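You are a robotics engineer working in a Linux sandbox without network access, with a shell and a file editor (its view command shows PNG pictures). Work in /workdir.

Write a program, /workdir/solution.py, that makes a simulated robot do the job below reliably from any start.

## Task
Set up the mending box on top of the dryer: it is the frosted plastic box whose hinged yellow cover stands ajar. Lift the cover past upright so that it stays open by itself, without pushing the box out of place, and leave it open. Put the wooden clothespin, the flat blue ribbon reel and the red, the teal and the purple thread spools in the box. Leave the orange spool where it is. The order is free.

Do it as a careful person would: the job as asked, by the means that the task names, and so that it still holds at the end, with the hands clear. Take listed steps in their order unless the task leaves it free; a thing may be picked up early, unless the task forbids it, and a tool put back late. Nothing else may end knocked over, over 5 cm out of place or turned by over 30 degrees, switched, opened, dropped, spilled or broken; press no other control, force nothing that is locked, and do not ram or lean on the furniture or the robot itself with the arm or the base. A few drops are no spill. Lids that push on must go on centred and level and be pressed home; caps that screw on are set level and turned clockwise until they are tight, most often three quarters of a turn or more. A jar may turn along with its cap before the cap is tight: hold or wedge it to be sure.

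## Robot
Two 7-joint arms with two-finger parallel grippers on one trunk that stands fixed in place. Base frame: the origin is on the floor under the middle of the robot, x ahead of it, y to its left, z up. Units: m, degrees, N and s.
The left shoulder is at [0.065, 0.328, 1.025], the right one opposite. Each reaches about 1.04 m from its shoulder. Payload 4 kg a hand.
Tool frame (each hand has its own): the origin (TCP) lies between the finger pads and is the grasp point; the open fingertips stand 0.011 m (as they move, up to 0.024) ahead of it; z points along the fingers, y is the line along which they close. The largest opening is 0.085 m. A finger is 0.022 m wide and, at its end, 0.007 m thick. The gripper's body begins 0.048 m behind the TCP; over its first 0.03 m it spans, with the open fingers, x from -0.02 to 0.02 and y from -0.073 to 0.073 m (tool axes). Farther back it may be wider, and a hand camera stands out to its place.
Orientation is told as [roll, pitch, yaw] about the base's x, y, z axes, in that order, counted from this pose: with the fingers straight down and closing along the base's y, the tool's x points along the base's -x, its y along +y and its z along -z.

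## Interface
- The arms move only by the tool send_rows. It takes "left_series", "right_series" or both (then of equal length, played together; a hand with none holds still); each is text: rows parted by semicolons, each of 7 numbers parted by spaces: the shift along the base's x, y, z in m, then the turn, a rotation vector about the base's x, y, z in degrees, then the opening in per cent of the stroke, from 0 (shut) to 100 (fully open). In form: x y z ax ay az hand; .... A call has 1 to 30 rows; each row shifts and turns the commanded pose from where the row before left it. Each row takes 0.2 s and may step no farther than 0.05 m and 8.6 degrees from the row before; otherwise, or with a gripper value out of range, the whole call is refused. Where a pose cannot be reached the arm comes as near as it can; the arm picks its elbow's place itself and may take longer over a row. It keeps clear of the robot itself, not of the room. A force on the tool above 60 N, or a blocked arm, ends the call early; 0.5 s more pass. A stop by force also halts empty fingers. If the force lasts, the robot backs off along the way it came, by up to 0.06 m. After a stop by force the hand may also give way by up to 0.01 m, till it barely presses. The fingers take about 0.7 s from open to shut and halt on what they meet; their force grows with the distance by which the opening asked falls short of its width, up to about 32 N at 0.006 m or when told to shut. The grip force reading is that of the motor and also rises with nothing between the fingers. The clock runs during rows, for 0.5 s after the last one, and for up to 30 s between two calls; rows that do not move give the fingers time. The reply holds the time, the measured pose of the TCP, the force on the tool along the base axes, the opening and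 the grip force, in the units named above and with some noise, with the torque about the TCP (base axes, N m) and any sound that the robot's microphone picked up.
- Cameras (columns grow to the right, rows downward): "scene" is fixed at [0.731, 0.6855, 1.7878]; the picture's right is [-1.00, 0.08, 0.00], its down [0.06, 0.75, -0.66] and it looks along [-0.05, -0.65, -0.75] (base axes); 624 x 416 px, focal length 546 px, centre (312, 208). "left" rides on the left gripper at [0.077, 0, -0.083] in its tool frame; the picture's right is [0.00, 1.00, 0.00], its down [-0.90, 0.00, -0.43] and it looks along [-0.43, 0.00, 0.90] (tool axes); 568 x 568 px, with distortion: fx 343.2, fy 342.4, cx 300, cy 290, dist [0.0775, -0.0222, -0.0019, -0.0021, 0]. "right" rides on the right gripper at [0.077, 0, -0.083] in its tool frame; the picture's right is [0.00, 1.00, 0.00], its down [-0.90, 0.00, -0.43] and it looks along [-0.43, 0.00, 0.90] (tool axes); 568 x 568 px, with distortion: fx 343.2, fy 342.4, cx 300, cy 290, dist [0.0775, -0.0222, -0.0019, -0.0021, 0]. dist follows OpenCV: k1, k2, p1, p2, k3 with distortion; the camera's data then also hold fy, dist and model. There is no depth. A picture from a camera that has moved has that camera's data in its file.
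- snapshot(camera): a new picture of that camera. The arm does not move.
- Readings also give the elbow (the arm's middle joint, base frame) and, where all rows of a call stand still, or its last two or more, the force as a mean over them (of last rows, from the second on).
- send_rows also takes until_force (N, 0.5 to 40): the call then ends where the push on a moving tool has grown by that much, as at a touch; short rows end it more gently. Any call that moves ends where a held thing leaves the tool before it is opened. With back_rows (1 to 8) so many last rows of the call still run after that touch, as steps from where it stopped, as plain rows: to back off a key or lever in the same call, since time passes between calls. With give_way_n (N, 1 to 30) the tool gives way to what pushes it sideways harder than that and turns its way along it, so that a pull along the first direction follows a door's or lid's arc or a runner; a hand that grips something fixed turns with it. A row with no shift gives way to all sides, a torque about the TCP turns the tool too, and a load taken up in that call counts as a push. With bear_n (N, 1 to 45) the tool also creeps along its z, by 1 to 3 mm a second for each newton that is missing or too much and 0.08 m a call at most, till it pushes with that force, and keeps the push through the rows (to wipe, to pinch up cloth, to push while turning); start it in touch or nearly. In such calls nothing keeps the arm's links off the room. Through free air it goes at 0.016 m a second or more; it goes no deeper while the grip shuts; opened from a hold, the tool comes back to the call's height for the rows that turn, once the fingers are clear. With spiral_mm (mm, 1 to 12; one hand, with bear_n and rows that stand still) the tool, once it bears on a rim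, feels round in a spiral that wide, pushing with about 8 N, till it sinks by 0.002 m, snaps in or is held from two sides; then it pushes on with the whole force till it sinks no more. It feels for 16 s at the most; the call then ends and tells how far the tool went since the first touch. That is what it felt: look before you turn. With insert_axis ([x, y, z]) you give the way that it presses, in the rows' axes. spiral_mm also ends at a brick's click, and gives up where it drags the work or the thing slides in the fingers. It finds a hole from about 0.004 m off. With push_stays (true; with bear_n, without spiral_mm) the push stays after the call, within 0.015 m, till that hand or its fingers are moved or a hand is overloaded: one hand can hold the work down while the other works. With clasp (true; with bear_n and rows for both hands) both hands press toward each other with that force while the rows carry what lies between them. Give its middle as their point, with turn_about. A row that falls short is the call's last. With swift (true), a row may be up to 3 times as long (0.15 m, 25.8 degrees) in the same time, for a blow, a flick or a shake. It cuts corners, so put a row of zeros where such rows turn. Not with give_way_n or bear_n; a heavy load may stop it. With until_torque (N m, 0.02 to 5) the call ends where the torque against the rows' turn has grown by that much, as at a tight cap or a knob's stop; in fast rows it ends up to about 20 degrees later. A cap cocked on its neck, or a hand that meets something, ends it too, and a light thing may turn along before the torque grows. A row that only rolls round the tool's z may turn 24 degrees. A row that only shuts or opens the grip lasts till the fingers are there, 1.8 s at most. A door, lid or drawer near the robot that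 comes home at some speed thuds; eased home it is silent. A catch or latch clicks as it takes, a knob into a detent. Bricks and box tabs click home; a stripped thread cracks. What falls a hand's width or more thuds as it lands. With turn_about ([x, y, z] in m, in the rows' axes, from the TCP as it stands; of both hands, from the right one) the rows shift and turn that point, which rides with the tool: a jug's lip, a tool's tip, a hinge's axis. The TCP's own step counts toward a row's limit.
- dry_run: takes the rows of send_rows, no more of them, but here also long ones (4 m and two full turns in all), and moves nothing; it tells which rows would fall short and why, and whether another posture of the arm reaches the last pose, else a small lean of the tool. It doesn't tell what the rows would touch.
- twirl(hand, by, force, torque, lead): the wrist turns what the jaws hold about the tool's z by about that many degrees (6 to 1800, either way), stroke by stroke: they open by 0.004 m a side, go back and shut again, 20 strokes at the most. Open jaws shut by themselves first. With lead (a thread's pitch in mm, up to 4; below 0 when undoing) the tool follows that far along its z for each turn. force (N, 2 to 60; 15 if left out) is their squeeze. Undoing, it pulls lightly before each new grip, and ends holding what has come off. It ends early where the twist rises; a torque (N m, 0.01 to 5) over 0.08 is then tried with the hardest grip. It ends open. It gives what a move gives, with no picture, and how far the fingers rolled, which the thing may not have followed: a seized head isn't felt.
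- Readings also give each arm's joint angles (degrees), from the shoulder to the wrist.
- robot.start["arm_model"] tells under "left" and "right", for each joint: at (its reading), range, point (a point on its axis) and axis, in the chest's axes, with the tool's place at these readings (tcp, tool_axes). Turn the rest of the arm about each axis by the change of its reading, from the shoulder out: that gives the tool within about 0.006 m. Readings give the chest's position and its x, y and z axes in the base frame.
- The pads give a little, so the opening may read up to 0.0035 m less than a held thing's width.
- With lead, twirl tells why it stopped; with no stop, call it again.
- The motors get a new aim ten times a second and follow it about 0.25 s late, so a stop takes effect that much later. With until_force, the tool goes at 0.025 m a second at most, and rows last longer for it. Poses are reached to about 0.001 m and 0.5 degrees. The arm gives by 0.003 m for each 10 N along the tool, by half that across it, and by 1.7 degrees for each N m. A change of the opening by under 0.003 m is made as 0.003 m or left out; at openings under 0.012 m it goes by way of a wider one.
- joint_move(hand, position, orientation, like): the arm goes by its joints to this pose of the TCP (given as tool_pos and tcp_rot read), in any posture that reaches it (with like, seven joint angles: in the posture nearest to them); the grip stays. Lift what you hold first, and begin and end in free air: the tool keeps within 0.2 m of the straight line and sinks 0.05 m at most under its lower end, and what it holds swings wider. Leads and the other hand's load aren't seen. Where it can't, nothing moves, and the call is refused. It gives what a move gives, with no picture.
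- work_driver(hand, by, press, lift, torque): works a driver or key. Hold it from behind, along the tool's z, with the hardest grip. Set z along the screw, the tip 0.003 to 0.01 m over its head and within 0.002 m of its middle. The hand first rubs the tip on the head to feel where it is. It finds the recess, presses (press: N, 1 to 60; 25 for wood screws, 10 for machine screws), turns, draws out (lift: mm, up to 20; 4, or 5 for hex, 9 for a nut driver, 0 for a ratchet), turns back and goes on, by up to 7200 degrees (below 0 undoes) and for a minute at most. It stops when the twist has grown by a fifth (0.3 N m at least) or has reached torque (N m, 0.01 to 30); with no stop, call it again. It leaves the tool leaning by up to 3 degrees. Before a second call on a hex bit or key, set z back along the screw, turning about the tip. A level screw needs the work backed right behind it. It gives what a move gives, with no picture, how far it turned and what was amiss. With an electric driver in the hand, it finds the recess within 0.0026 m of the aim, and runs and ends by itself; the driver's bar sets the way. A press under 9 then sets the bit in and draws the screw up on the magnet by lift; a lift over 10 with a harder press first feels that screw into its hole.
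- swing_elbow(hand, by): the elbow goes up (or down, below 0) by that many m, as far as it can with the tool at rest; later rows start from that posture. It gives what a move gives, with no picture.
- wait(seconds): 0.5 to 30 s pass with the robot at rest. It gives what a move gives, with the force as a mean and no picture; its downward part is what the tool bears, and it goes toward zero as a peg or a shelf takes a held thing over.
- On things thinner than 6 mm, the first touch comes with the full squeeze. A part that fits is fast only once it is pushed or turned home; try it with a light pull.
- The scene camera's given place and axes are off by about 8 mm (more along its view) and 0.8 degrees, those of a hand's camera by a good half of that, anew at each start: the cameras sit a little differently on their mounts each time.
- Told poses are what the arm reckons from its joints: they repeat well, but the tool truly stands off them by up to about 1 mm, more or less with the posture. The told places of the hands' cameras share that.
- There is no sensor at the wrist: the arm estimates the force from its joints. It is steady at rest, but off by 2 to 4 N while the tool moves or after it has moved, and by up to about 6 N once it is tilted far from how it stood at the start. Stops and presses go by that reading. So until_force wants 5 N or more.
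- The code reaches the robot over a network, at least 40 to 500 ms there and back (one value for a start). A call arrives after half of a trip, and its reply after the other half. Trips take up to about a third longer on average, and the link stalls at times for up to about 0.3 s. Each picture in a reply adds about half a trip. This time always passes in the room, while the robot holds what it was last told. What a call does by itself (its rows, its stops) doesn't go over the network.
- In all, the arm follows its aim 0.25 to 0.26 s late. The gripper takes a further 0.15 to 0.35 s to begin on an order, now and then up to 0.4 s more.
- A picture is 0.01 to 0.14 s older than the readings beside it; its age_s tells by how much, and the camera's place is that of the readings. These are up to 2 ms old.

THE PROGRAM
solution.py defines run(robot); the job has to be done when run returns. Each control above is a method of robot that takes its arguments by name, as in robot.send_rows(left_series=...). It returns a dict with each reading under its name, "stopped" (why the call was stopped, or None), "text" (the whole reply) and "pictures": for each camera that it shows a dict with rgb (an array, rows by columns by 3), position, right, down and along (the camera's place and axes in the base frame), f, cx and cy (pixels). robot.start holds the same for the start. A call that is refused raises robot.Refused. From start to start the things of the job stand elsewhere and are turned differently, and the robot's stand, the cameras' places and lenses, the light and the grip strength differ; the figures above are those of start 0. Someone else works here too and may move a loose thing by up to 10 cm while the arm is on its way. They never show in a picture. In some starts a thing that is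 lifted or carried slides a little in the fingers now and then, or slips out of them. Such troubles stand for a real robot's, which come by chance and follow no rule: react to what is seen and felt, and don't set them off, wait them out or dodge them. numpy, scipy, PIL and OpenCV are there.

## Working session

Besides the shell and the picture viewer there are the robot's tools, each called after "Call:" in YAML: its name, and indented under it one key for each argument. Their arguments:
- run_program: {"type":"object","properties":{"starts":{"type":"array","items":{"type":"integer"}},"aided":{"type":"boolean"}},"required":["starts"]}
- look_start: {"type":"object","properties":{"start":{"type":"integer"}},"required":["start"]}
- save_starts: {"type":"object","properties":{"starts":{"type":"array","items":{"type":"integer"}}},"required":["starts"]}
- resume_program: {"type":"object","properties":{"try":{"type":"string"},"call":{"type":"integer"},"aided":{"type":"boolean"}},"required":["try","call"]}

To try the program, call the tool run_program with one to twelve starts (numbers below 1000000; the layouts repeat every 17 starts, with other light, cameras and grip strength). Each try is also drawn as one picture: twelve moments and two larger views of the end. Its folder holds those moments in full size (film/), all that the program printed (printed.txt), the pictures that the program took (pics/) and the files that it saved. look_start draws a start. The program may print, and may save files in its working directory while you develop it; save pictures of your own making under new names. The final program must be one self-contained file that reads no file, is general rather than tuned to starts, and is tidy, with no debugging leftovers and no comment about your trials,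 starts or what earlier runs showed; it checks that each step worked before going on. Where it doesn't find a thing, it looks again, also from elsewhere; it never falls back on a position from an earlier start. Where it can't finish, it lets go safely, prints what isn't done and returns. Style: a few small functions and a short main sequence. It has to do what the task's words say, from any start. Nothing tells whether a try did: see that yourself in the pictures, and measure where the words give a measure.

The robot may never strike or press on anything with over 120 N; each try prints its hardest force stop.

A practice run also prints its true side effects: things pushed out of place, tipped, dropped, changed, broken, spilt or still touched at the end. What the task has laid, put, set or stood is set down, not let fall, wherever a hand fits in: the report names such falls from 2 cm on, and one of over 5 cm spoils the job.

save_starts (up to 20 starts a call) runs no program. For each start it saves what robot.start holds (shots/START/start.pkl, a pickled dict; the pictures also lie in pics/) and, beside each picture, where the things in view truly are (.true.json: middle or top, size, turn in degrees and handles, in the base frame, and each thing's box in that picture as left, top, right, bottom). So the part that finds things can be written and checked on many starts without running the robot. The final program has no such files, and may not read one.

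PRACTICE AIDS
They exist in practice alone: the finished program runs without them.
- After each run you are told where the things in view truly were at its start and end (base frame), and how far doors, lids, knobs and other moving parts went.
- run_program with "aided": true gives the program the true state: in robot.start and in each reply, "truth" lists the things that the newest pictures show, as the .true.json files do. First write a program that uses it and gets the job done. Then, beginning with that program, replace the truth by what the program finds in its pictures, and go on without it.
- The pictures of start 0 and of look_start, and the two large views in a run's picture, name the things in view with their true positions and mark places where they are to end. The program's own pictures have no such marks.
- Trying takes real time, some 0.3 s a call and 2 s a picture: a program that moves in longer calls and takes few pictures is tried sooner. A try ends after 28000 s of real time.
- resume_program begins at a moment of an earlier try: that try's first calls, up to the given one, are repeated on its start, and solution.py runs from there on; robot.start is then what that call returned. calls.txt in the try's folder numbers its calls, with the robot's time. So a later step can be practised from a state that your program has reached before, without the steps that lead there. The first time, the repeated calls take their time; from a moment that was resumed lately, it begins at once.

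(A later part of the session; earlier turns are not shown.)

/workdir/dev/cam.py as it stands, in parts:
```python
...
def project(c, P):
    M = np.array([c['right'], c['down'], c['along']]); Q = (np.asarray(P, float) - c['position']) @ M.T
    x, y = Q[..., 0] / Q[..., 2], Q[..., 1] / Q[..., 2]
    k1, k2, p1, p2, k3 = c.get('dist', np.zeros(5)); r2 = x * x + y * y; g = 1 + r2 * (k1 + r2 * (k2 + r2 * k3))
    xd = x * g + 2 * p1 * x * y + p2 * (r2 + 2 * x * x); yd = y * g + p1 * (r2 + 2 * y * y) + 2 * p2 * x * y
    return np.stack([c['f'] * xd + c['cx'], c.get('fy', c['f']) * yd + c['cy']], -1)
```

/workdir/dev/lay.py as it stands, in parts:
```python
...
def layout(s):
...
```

```bash
cd /workdir; ls; ls dev; cat dev/kin.py dev/base.py dev/cam.py
```

```text
dev
pics
runs
shots
solution.py
start0
base.py
cal.py
cal0.pkl
cam.py
e1.py
e2.py
e3.py
geo.py
kin.py
lay.py
m0.png
m1.png
m2.png
t.py
z.png
z2.png
import numpy as np
from scipy.spatial.transform import Rotation as Rot
from scipy.optimize import least_squares
R0 = np.diag([-1., 1., -1.])
def rpy_to_R(rpy): return Rot.from_euler('xyz', rpy, degrees=True).as_matrix() @ R0
def R_to_rpy(R): return Rot.from_matrix(R @ R0).as_euler('xyz', degrees=True)
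def frame(z, x):
    z = np.array(z, float); z /= np.linalg.norm(z)
    x = np.array(x, float); x = x - z * (x @ z); x /= np.linalg.norm(x)
    return np.column_stack([x, np.cross(z, x), z])
def tilted(az, tilt):
    """fingers lean away along azimuth az by tilt from straight down, camera on the far/upper side"""
    a, t = np.radians([az, tilt]); h = np.array([np.cos(a), np.sin(a), 0])
    return frame(h * np.sin(t) + np.array([0, 0, -np.cos(t)]), h * np.cos(t) + np.array([0, 0, np.sin(t)]))
class Kin:
    def __init__(s, start, side):
        m = start['arm_model'][side]
        s.at = np.array(m['at']); s.rng = np.array(m['range'])
        s.c = np.array(start['chest position'])
        s.pt = np.array(m['point']); s.ax = np.array(m['axis']); s.ax /= np.linalg.norm(s.ax, axis=1)[:, None]
        s.tcp = np.array(m['tcp']); s.R = Rot.from_matrix(np.array(m['tool_axes']).T).as_matrix()
    def fk(s, q):
        R = np.eye(3); t = np.zeros(3); pts = []
        for i in range(7):
            pts.append(R @ s.pt[i] + t + s.c)
            Ri = Rot.from_rotvec(s.ax[i] * np.radians(q[i] - s.at[i])).as_matrix()
            t = t + R @ (s.pt[i] - Ri @ s.pt[i]); R = R @ Ri
        return R @ s.tcp + t + s.c, R @ s.R, np.array(pts)
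    def ik(s, p, R, q0):
        def f(q):
            pp, RR, _ = s.fk(q)
            return np.r_[(pp - p) * 1000, Rot.from_matrix(RR @ R.T).as_rotvec() * 300, (q - q0) * 0.002]
        r = least_squares(f, np.clip(q0, s.rng[:, 0] + .1, s.rng[:, 1] - .1), bounds=(s.rng[:, 0], s.rng[:, 1]))
        return r.x, np.linalg.norm(r.fun[:6])
import pickle
class Hand:
    def __init__(s, robot, side):
        s.robot, s.side = robot, side; s.take(robot.start); s.grip = 100
        s.kin = Kin(robot.start, side)
    def take(s, r):
        s.r = r; s.p = np.array(r[s.side + '_tool_pos']); s.R = rpy_to_R(r[s.side + '_tcp_rot']); s.q = np.array(r[s.side + '_joint angles'])
        return r
    def rows(s, p, R, grip, step=0.04, turn=8.0, n=1):
        d = np.array(p) - s.p; w = Rot.from_matrix(R @ s.R.T).as_rotvec(degrees=True)
        n = int(max(n, np.ceil(np.linalg.norm(d) / step), np.ceil(np.linalg.norm(w) / turn)))
        return [' '.join(f'{v:.5f}' for v in [*(d / n), *(w / n), grip])] * n
    def go(s, p=None, R=None, grip=None, step=0.04, n=1, **kw):
        if grip is not None: s.grip = grip
        rows = s.rows(s.p if p is None else p, s.R if R is None else R, s.grip, step, n=n)
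        for i in range(0, len(rows), 30):
            r = s.take(s.robot.send_rows(**{s.side + '_series': ';'.join(rows[i:i + 30])}, **kw))
            if r['stopped']: print('STOPPED', r['stopped']); break
        return r
    def jump(s, p, R, like=None):
        kw = {} if like is None else {'like': [float(v) for v in like]}
        return s.take(s.robot.joint_move(hand=s.side, position=[float(v) for v in p], orientation=[float(v) for v in R_to_rpy(R)], **kw))
def save(name, obj): pickle.dump(obj, open(name + '.pkl', 'wb'))
import cv2
def project(c, P):
    M = np.array([c['right'], c['down'], c['along']]); Q = (np.asarray(P, float) - c['position']) @ M.T
    x, y = Q[..., 0] / Q[..., 2], Q[..., 1] / Q[..., 2]
    k1, k2, p1, p2, k3 = c.get('dist', np.zeros(5)); r2 = x * x + y * y; g = 1 + r2 * (k1 + r2 * (k2 + r2 * k3))
    xd = x * g + 2 * p1 * x * y + p2 * (r2 + 2 * x * x); yd = y * g + p1 * (r2 + 2 * y * y) + 2 * p2 * x * y
    return np.stack([c['f'] * xd + c['cx'], c.get('fy', c['f']) * yd + c['cy']], -1)
```

```bash
cd /workdir; cat dev/cal.py dev/geo.py dev/lay.py dev/e3.py
```

```text
import sys; sys.path.insert(0,'/workdir/dev')
from kin import *
from lay import layout
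exec(open('/workdir/dev/cam.py').read())
import pickle
from scipy.ndimage import map_coordinates
np.set_printoptions(precision=4, suppress=True, linewidth=150)
def rays(c,uv):
    K=np.array([[c['f'],0,c['cx']],[0,c.get('fy',c['f']),c['cy']],[0,0,1]])
    n=cv2.undistortPointsIter(np.array(uv,float).reshape(-1,1,2),K,np.array(c.get('dist',np.zeros(5)),float),None,None,(3,20,1e-9)).reshape(-1,2)
    d=np.c_[n,np.ones(len(n))]; return d/np.linalg.norm(d,axis=1)[:,None]
def outline(rgb):
    f=rgb.astype(float); y=(np.minimum(f[...,0],f[...,1]*1.25)-f[...,2])
    s=y/(f.max(-1)+10)
    m=((s>0.42)&(y>70)).astype('uint8')
    n,l,st,_=cv2.connectedComponentsWithStats(m); m=(l==1+np.argmax(st[1:,4])).astype('uint8')
    c=max(cv2.findContours(m,cv2.RETR_EXTERNAL,cv2.CHAIN_APPROX_NONE)[0],key=len)[:,0].astype(float)
    t=np.roll(c,-3,0)-np.roll(c,3,0); nn=np.c_[-t[:,1],t[:,0]]; nn/=np.linalg.norm(nn,axis=1)[:,None]+1e-9
    k=np.linspace(-3,3,25); P=c[:,None]+k[None,:,None]*nn[:,None]
    v=map_coordinates(y,[P[...,1],P[...,0]],order=1,mode='nearest')
    g=np.abs(np.diff(v,axis=1))**2; o=(g*(k[1:]+k[:-1])/2).sum(1)/(g.sum(1)+1e-9)
    c2=c+o[:,None]*nn
    return c2[(c>3).all(1)&(c<564).all(1)][::3]
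def cam(c,x):
    M=np.array([c['right'],c['down'],c['along']]).T
    return c['position']+M@x[:3], M@Rot.from_rotvec(x[3:6]).as_matrix()
def segd(o,d,a,b):
    e=b-a; w=a-o; ep=e-(d@e)[:,None]*d; wp=w-(d@w)[:,None]*d
    t=np.clip(-(ep*wp).sum(1)/(ep*ep).sum(1),0,1); return np.linalg.norm(wp+t[:,None]*ep,axis=1)

def fixed(c,x):
    o,M=cam(c,x); return dict(c,position=o,right=M[:,0],down=M[:,1],along=M[:,2])
def holes(c,pts):
    g=c['rgb'].astype('float32')[...,0]; out=[]
    for P in pts:
        uv=project(c,P); dist=(P-c['position'])@c['along']
        if not (dist>0.05 and (uv>22).all() and (uv<545).all()): continue
        r=0.0025*343/dist
        resp=cv2.morphologyEx(g,cv2.MORPH_BLACKHAT,cv2.getStructuringElement(2,(int(r*2)*2+3,)*2)); x,y=np.round(uv).astype(int)
        w=cv2.GaussianBlur(resp,(0,0),r*.5)[y-14:y+15,x-14:x+15]; j,i=np.unravel_index(w.argmax(),w.shape)
        if w.max()<70: continue
        x,y=x-14+i,y-14+j; k=int(r*1.5)+1; w=np.maximum(resp[y-k:y+k+1,x-k:x+k+1]-30,0); yy,xx=np.mgrid[y-k:y+k+1,x-k:x+k+1]
        out.append((P,np.array([(w*xx).sum(),(w*yy).sum()])/w.sum()))
    return out
def truecal(shots,side,s):
    b,T=layout(s%17); pts=[np.array([*T[n][:2],1.024]) for n in ('red','teal','purple','orange')]
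    O=[(sh['pictures'][side],*h) for sh in shots if side in sh['pictures'] for h in holes(sh['pictures'][side],pts)]
    f=lambda x:np.r_[np.concatenate([project(fixed(c,x),P)-uv for c,P,uv in O]),x[:3]/.01,x[3:]/.015]
    x=np.zeros(6)
    for sc in (5,1): r=least_squares(f,x,loss='cauchy',f_scale=sc,x_scale=.001); x=r.x
    return x,len(O),np.median(abs(r.fun))
import numpy as np
from scipy.spatial.transform import Rotation as Rot
from functools import lru_cache
from kin import tilted
TABLE=0.98; UP=np.array([0,0,1.])
def span(a,b,step=0.005): return np.linspace(a,b,int(np.ceil(abs(b-a)/step))+1)
def block(x,y,z,step=0.005):
    g=np.stack(np.meshgrid(span(*x,step),span(*y,step),span(*z,step),indexing='ij'),-1)
    keep=np.ones(g.shape[:3],bool); keep[1:-1,1:-1,1:-1]=False
    return g[keep]
def link(a,b,hx,r=0.006):
    a,b=np.array(a),np.array(b); L=np.linalg.norm(b-a); e=(b-a)/L
    p=block((-hx,hx),(-r,r),(-r*.8,L+r*.8))
    return np.c_[p[:,0],a[0]+p[:,2]*e[0]+p[:,1]*e[1],a[1]+p[:,2]*e[1]-p[:,1]*e[0]]
def tube(r,z,step=0.006):
    a,zz=np.meshgrid(span(0,2*np.pi,step/r),span(*z,step)); return np.c_[r*np.cos(a.ravel()),r*np.sin(a.ravel()),zz.ravel()]
def tip_z(w): return np.sqrt(0.0575**2-(w/2-0.0055)**2)-0.033
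@lru_cache(64)
def hand_points(w):
    h,tip=w/2,tip_z(w); t=np.arcsin((0.037)/0.0575)-np.arcsin((h-0.0055)/0.0575)
    crank=(0.0306+0.0315*np.cos(t)+0.0038*np.sin(t),-0.0835+0.0315*np.sin(t)-0.0038*np.cos(t))
    inner,outer=(h+0.0077,tip-0.0445),(h+0.0257,tip-0.051)
    f=np.vstack([block((-.011,.011),(h,h+.007),(tip-.0375,tip)),block((-.008,.008),(h+.007,h+.012),(tip-.04,tip-.006)),
      link(inner,outer,.0135),link(outer,crank,.0135),link(crank,(.0306,-.0835),.008),link((.0132,-.0775),inner,.0195)])
    body=[block((-.02,.02),(-.025,.025),(-.104,-.05)),block((-.016,.016),(-.042,.042),(-.104,-.075)),block((-.056,.038),(-.018,.018),(-.122,-.083)),
      tube(.039,(-.15,-.102)),tube(.047,(-.36,-.15),.009),block((.04,.101),(-.013,.013),(-.12,-.083),.006),block((.04,.08),(-.048,.048),(-.175,-.137),.008)]
    return np.vstack([f,f*[1,-1,1],*body])
def underside(P,cell=0.004):
    k=np.round(P[:,:2]/cell).astype(int); k=k[:,0]*4096+k[:,1]; o=np.lexsort((P[:,2],k))
    return P[o][np.r_[True,np.diff(k[o])!=0]]
def heights(xy,box,things,m):
    x,y,yaw,ang=box; c,s=np.cos(yaw),np.sin(yaw); v=(xy[...,0]-x)*c+(xy[...,1]-y)*s; u=-(xy[...,0]-x)*s+(xy[...,1]-y)*c
    a,b=abs(v)-0.048,abs(u)-0.068; d=np.hypot(np.maximum(a,0),np.maximum(b,0))+np.minimum(np.maximum(a,b),0)-0.012
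    H=np.where(d<0,0.003,0.); H=np.where((d<m)&(d>-0.003-m),0.09+m*.7,H)
    for r,hw in ((0.125,0.082),(0.14,0.018)):
        q=m+0.003; e=-r*np.cos(ang); lo,hi=min(e,0)-q,max(e,0)+q
        top=0.094+np.minimum(abs(v-0.062)*abs(np.tan(ang))+q/abs(np.cos(ang)),r*np.sin(ang)+q)
        H=np.where((v-0.062>lo)&(v-0.062<hi)&(abs(u)<hw+m),np.maximum(H,top),H)
    for (px,py,r,top) in things:
        H=np.where(np.hypot(xy[...,0]-px,xy[...,1]-py)<r+m,np.maximum(H,top+m*.7),H)
    return H+TABLE
class Relief:
    C=0.002; N=500
    def __init__(s,c,box,things,m):
        s.o=np.array(c[:2])-s.C*s.N/2; g=np.stack(np.meshgrid(np.arange(s.N),np.arange(s.N),indexing='ij'),-1)*s.C+s.o
        s.H=heights(g,box,things,m).astype('float32').ravel()
    def lowest(s,P,spots):
        P=underside(P[P[:,2]<0.25]); i=np.round(P[:,:2]/s.C).astype(int)@[s.N,1]; j=np.round((spots[:,:2]-s.o)/s.C).astype(int)@[s.N,1]
        return (s.H[j[:,None]+i]-P[:,2].astype('float32')).max(1)
def reach(side,p,R):
    w=p-0.3095*R[:,2]-[0.06,0.33*side,1.025]
    return np.linalg.norm(w,axis=-1)
BOXES={'A':(0.85,0.12,0),'C':(0.85,0.07,0),'D':(0.863,0.014,-np.pi/4),'E':(0.792,0.014,-np.pi/4),'F':(0.863,0.085,-np.pi/4),'B':(0.55,0.57,0)}
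def slab(q,half): 
    d=np.abs(q)-half; return np.linalg.norm(np.maximum(d,0),axis=-1)+np.minimum(d.max(-1),0)
def box_dist(P,box,solid=True):
    x,y,yaw,ang=box; c,s=np.cos(yaw),np.sin(yaw); v=(P[...,0]-x)*c+(P[...,1]-y)*s; u=-(P[...,0]-x)*s+(P[...,1]-y)*c; z=P[...,2]-TABLE
    d=slab(np.stack([v,u,z],-1),[.06,.08,.09])
    e=-(v-.062)*np.cos(ang)+(z-.094)*np.sin(ang); n=(v-.062)*np.sin(ang)+(z-.094)*np.cos(ang)
    d=np.minimum(d,slab(np.stack([e-.062,u,n],-1),[.062,.082,.003]))
    d=np.minimum(d,slab(np.stack([e-.13,u,n],-1),[.01,.018,.002]))
    return np.minimum(d,z+0.002)
import json, numpy as np
def layout(s):
    T=json.load(open(f'/workdir/shots/{s}/pics/000_scene.true.json'))['things']
    b=[t for t in T if t['name']=='freezer box'][0]; yaw=np.radians(b['yaw']+90); b=(b['centre'][0],b['centre'][1],yaw)
    out={}
    for n,t in zip(['purple','red','teal'],[t for t in T if t['name']=='thread spool']): out[n]=(*t['centre'][:2],0)
    for t in T:
        if t['name']=='ribbon reel': out['reel']=(*t['centre'][:2],0)
        if t['name']=='clothespin': out['pin']=(*t['centre'][:2],np.radians(t['yaw']+90))
    out['orange']=(b[0]+.16*np.cos(yaw)-.18*np.sin(yaw),b[1]+.16*np.sin(yaw)+.18*np.cos(yaw),0)
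    return b,out
def run(robot):
    L = Hand(robot, 'left'); shots = []
    def snap(h):
        s = robot.snapshot(camera=h.side); s['reading'] = {k: v for k, v in h.r.items() if k != 'pictures'}; shots.append(s); return s
    lid = [t for t in robot.start['truth'] if 'lid' in t['name']][0]
    piv = np.array(lid['pivot']); u = np.array(lid['axis']); u /= np.linalg.norm(u); v = np.cross(u, [0, 0, 1]); up = np.array([0, 0, 1.])
    yaw = np.degrees(np.arctan2(v[1], v[0])); az = np.degrees(np.arctan2(piv[1] - .33, piv[0] - .06))
    L.jump([0.65, 0.33, 1.25], tilted(0, 40), like=[0, 11, 0, 70, 0, 59, 0])
    for da, th in ((-25, 50), (25, 50), (0, 62)):
        R = tilted(az + da, th); look = R @ [-.43, 0, .9]
        L.go(piv - 0.06 * v - look * 0.27 - R @ [.077, 0, -.083], R); snap(L)
    R = tilted((az + yaw) / 2, 72)
    def at(a):
        r = np.interp(a, [28, 70, 120], [0.112, 0.131, 0.127]); a = np.radians(a)
        n = v * np.sin(a) + up * np.cos(a)
        return piv + r * (-v * np.cos(a) + up * np.sin(a)) - n * 0.003 - R[:, 2] * 0.024 - R[:, 0] * 0.011
    L.go(at(23) - R[:, 2] * 0.06, R, grip=0); L.go(at(23), R, step=0.015)
    out = []
    for a0, a1 in ((23, 50), (50, 75), (75, 118)):
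        rows = [' '.join(f'{x:.5f}' for x in [*(at(b + (a1 - a0) / 14) - at(b)), 0, 0, 0, 0]) for b in np.linspace(a0, a1, 15)[:-1]]
        L.take(robot.send_rows(left_series=';'.join(rows)))
        s = snap(L); out.append(([t['now'] for t in s['truth'] if 'lid' in t['name']], [t['centre'][:2] for t in s['truth'] if t['name'] == 'freezer box']))
    print(out)
    L.go(L.p - R[:, 2] * 0.1, grip=100)
    for da, th in ((-20, 45), (15, 40)):
        R = tilted(az + da, th); look = R @ [-.43, 0, .9]
        L.go(piv - 0.03 * v - look * 0.27 - R @ [.077, 0, -.083], R); snap(L)
    R = tilted(20, 60); d = np.array([np.cos(.35) * np.cos(.45), np.sin(.35) * np.cos(.45), np.sin(.45)]); out = []
    for l in (0.70, 0.73, 0.736, 0.739, 0.741):
        p = np.array([.06, .33, 1.025]) + d * l + R[:, 2] * 0.3095; t0 = L.r['time_s']
        L.go(p, R); out.append((l, round(np.linalg.norm(L.p - p) * 1000, 1), round(np.degrees(Rot.from_matrix(L.R @ R.T).magnitude()), 1), L.q[3].item(), L.r['stopped']))
    print(str(out).replace('np.float64', ''))
    save('shots', shots)
```

View /workdir/start0/pics/000_scene.png

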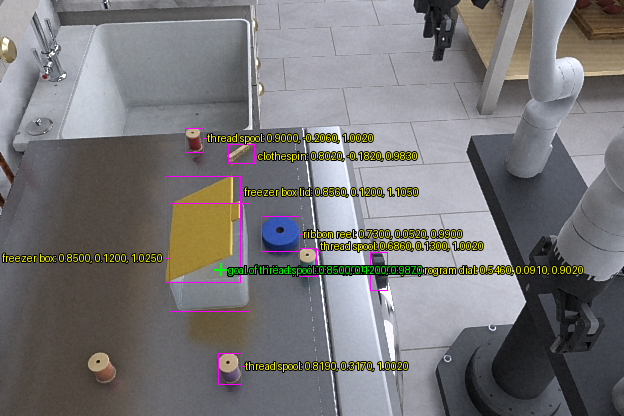

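```bash
cd /workdir; python3 - <<'E'
import sys; sys.path.insert(0,'dev')
from lay import *
for s in range(17):
    b,T=layout(s); c,sn=np.cos(b[2]),np.sin(b[2])
    print(s,'box %.2f %.2f %.0f'%(b[0],b[1],np.degrees(b[2])),' '.join('%s(%.2f,%.2f|v%.2f,u%.2f)'%(n[:3],p[0],p[1],(p[0]-b[0])*c+(p[1]-b[1])*sn,-(p[0]-b[0])*sn+(p[1]-b[1])*c) for n,p in T.items() if n!='orange'))
E
python3 - <<'E'
import pickle,cv2,numpy as np
ims=[]
for s in range(17):
    d=pickle.load(open(f'/workdir/shots/{s}/start.pkl','rb')); im=d['pictures']['scene']['rgb'].copy(); im=cv2.resize(im,(468,312),interpolation=cv2.INTER_AREA); cv2.putText(im,str(s),(5,25),0,.9,(255,0,0),2); ims.append(im)
ims+= [ims[0]*0]*3
M=np.vstack([np.hstack(ims[i:i+4]) for i in range(0,20,4)])
cv2.imwrite('/workdir/dev/m0.png',M[...,::-1])
E
```

```text
0 box 0.85 0.12 0 pur(0.82,0.32|v-0.03,u0.20) red(0.90,-0.21|v0.05,u-0.33) tea(0.69,0.13|v-0.16,u0.01) pin(0.80,-0.18|v-0.05,u-0.30) ree(0.73,0.05|v-0.12,u-0.07)
1 box 0.55 0.57 0 pur(0.61,0.80|v0.06,u0.23) red(0.58,0.30|v0.03,u-0.27) tea(0.45,0.63|v-0.10,u0.06) pin(0.54,0.41|v-0.01,u-0.16) ree(0.81,0.24|v0.26,u-0.32)
2 box 0.85 0.12 0 pur(0.70,0.27|v-0.15,u0.15) red(0.74,-0.12|v-0.10,u-0.24) tea(0.89,0.37|v0.04,u0.25) pin(0.68,0.19|v-0.17,u0.07) ree(0.94,-0.07|v0.09,u-0.18)
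3 box 0.85 0.07 0 pur(0.84,0.29|v-0.01,u0.22) red(0.75,0.04|v-0.10,u-0.03) tea(0.70,0.04|v-0.15,u-0.03) pin(0.71,0.14|v-0.14,u0.07) ree(0.99,-0.28|v0.14,u-0.35)
4 box 0.86 0.01 -45 pur(0.81,0.20|v-0.17,u0.09) red(0.80,-0.27|v0.16,u-0.25) tea(0.95,0.10|v0.00,u0.12) pin(0.64,-0.07|v-0.09,u-0.22) ree(0.76,-0.22|v0.09,u-0.24)
5 box 0.79 0.01 -45 pur(0.90,0.22|v-0.07,u0.23) red(0.80,-0.19|v0.15,u-0.14) tea(0.96,0.06|v0.09,u0.15) pin(0.72,0.17|v-0.16,u0.06) ree(0.83,-0.27|v0.23,u-0.17)
6 box 0.79 0.01 -45 pur(0.99,-0.01|v0.16,u0.13) red(0.75,-0.15|v0.08,u-0.15) tea(0.74,0.19|v-0.16,u0.09) pin(0.65,0.03|v-0.11,u-0.09) ree(0.78,-0.34|v0.24,u-0.26)
7 box 0.85 0.12 0 pur(0.72,0.17|v-0.13,u0.05) red(0.74,-0.11|v-0.11,u-0.23) tea(0.95,0.35|v0.10,u0.23) pin(0.91,-0.02|v0.06,u-0.14) ree(1.05,-0.19|v0.20,u-0.31)
8 box 0.85 0.07 0 pur(0.87,0.31|v0.02,u0.24) red(0.88,-0.10|v0.03,u-0.17) tea(0.76,0.28|v-0.09,u0.21) pin(0.76,-0.25|v-0.09,u-0.32) ree(0.96,-0.25|v0.11,u-0.32)
9 box 0.85 0.07 0 pur(0.98,0.05|v0.13,u-0.02) red(0.75,-0.10|v-0.10,u-0.17) tea(0.88,0.23|v0.03,u0.16) pin(0.75,0.14|v-0.10,u0.07) ree(0.85,-0.21|v0.01,u-0.28)
10 box 0.85 0.07 0 pur(0.87,0.18|v0.02,u0.11) red(0.70,-0.12|v-0.15,u-0.19) tea(0.72,0.09|v-0.13,u0.02) ree(0.93,-0.14|v0.08,u-0.21)
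11 box 0.79 0.01 -45 pur(0.86,0.24|v-0.11,u0.21) red(0.50,-0.10|v-0.13,u-0.29) tea(0.72,0.12|v-0.12,u0.02) pin(0.61,-0.09|v-0.06,u-0.20) ree(0.86,-0.29|v0.27,u-0.16)
12 box 0.85 0.07 0 pur(0.79,0.33|v-0.06,u0.26) red(0.85,-0.08|v-0.00,u-0.15) tea(0.81,0.26|v-0.04,u0.18) pin(0.73,0.10|v-0.12,u0.03) ree(0.93,-0.13|v0.08,u-0.20)
13 box 0.79 0.01 -45 pur(0.98,-0.05|v0.18,u0.09) red(0.47,-0.09|v-0.16,u-0.31) tea(0.72,0.08|v-0.09,u-0.00) pin(0.62,-0.02|v-0.09,u-0.14) ree(0.57,-0.16|v-0.04,u-0.28)
14 box 0.86 0.09 -45 pur(0.83,0.29|v-0.17,u0.12) red(0.62,-0.14|v-0.01,u-0.33) tea(0.97,0.03|v0.12,u0.04) ree(0.94,-0.17|v0.23,u-0.13)
15 box 0.86 0.01 -45 pur(0.98,0.14|v-0.00,u0.17) red(0.73,-0.05|v-0.05,u-0.14) tea(0.72,0.10|v-0.16,u-0.04) pin(0.65,-0.19|v-0.01,u-0.30) ree(0.78,-0.37|v0.21,u-0.33)
16 box 0.85 0.07 0 pur(0.96,0.31|v0.11,u0.24) red(0.69,-0.12|v-0.16,u-0.19) tea(0.81,0.19|v-0.04,u0.12) pin(0.90,-0.11|v0.05,u-0.18) ree(0.80,-0.25|v-0.05,u-0.32)
```

View /workdir/dev/m0.png

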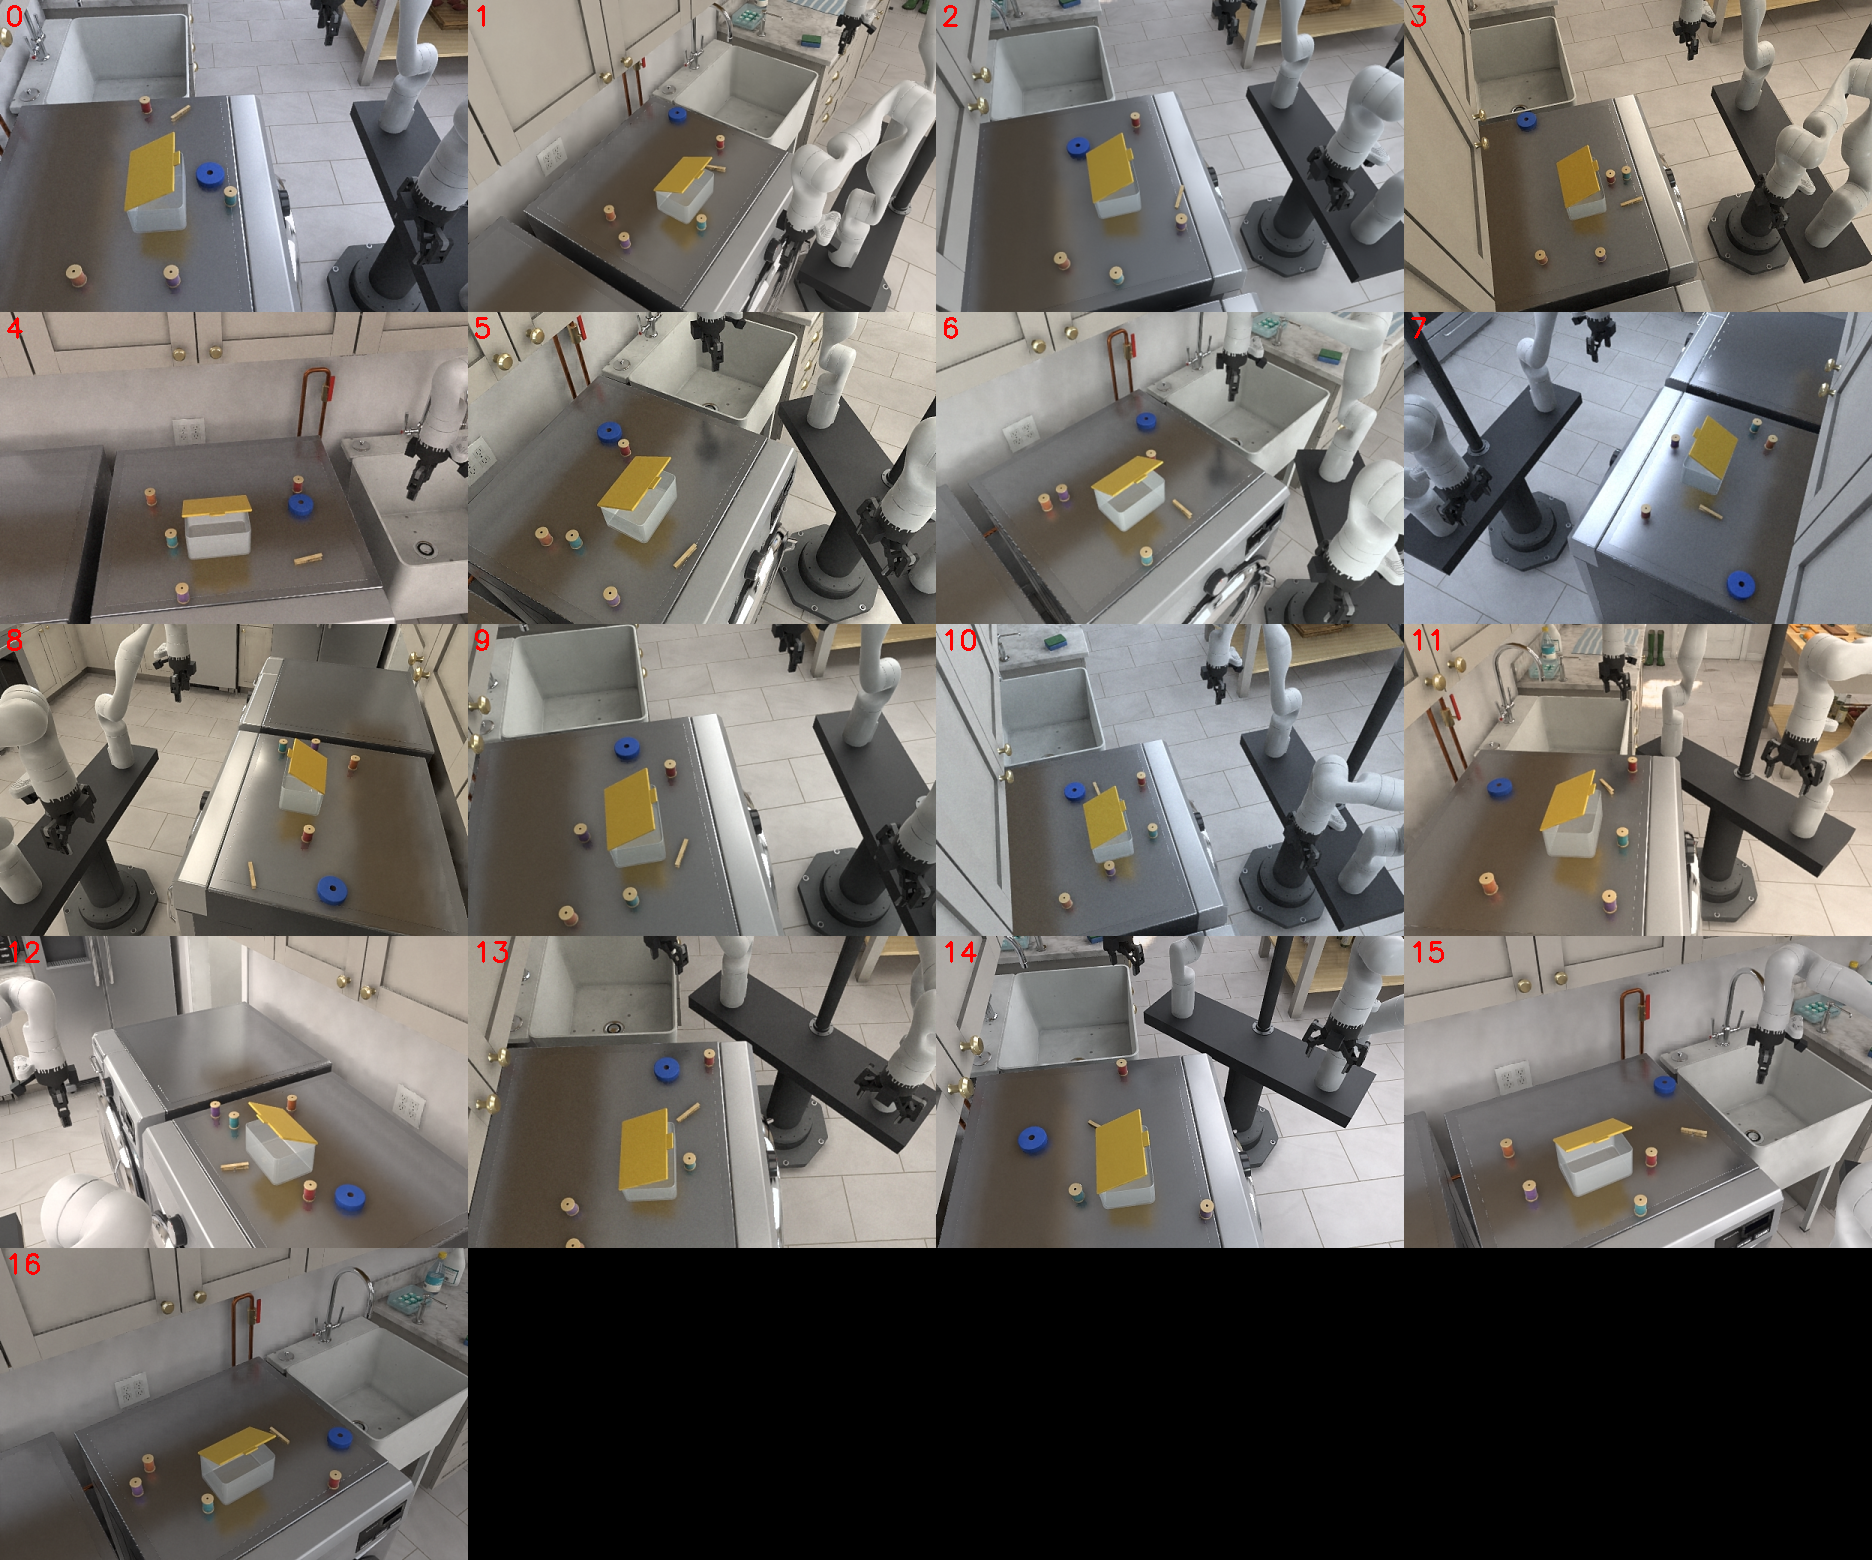

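```bash
cd /workdir
python3 - <<'E'
import sys; sys.path.insert(0,'dev')
from cal import *
tiles=[]
for run,s in (('005_start0',0),('005_start3',3),('005_start4',4),('005_start5',5),('003_start0',0),('004_start0',0)):
    sh=pickle.load(open(f'runs/{run}/shots.pkl','rb')); b,T=layout(s)
    for x in sh:
        for side,c in x['pictures'].items():
            if side=='scene': continue
            for n,p in T.items():
                P=np.array([*p[:2],.99 if n in('pin','reel') else 1.002]); d=(P-c['position'])@c['along']; uv=project(c,P)
                if d>0.05 and (uv>60).all() and (uv<508).all(): tiles.append((d,n,c,uv))
out=[]
for kind,N in ((('pin',),6),(('red','teal','purple','orange'),12),(('reel',),6)):
    L=sorted([t for t in tiles if t[1] in kind],key=lambda t:t[0])[:N]
    for d,n,c,uv in L:
        r=.05*343/d if n in('pin','reel') else .035*343/d
        im=cv2.resize(cv2.getRectSubPix(c['rgb'],(int(2*r),)*2,tuple(map(float,uv))),(250,250),interpolation=cv2.INTER_CUBIC); cv2.putText(im,'%s %.2f'%(n,d),(3,15),0,.5,(255,255,255),1); out.append(im)
    while len(out)%6: out.append(out[0]*0)
cv2.imwrite('dev/m0.png',np.vstack([np.hstack(out[i:i+6]) for i in range(0,len(out),6)])[...,::-1])
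import json; print([t for t in json.load(open('shots/3/pics/000_scene.true.json'))['things'] if t['name'] in('clothespin','ribbon reel')])
E
```

```text
[{'name': 'clothespin', 'centre': [0.708, 0.138, 0.983], 'size': [0.009, 0.072, 0.006], 'yaw': -86.0, 'tilt': 0, 'foot_top_z': [0.98, 0.986], 'box': [290, 265, 318, 276]}, {'name': 'ribbon reel', 'centre': [0.986, -0.277, 0.99], 'size': [0.07, 0.061, 0.02], 'yaw': 124.0, 'tilt': 0, 'foot_top_z': [0.98, 1.0], 'box': [150, 149, 177, 173]}]
```

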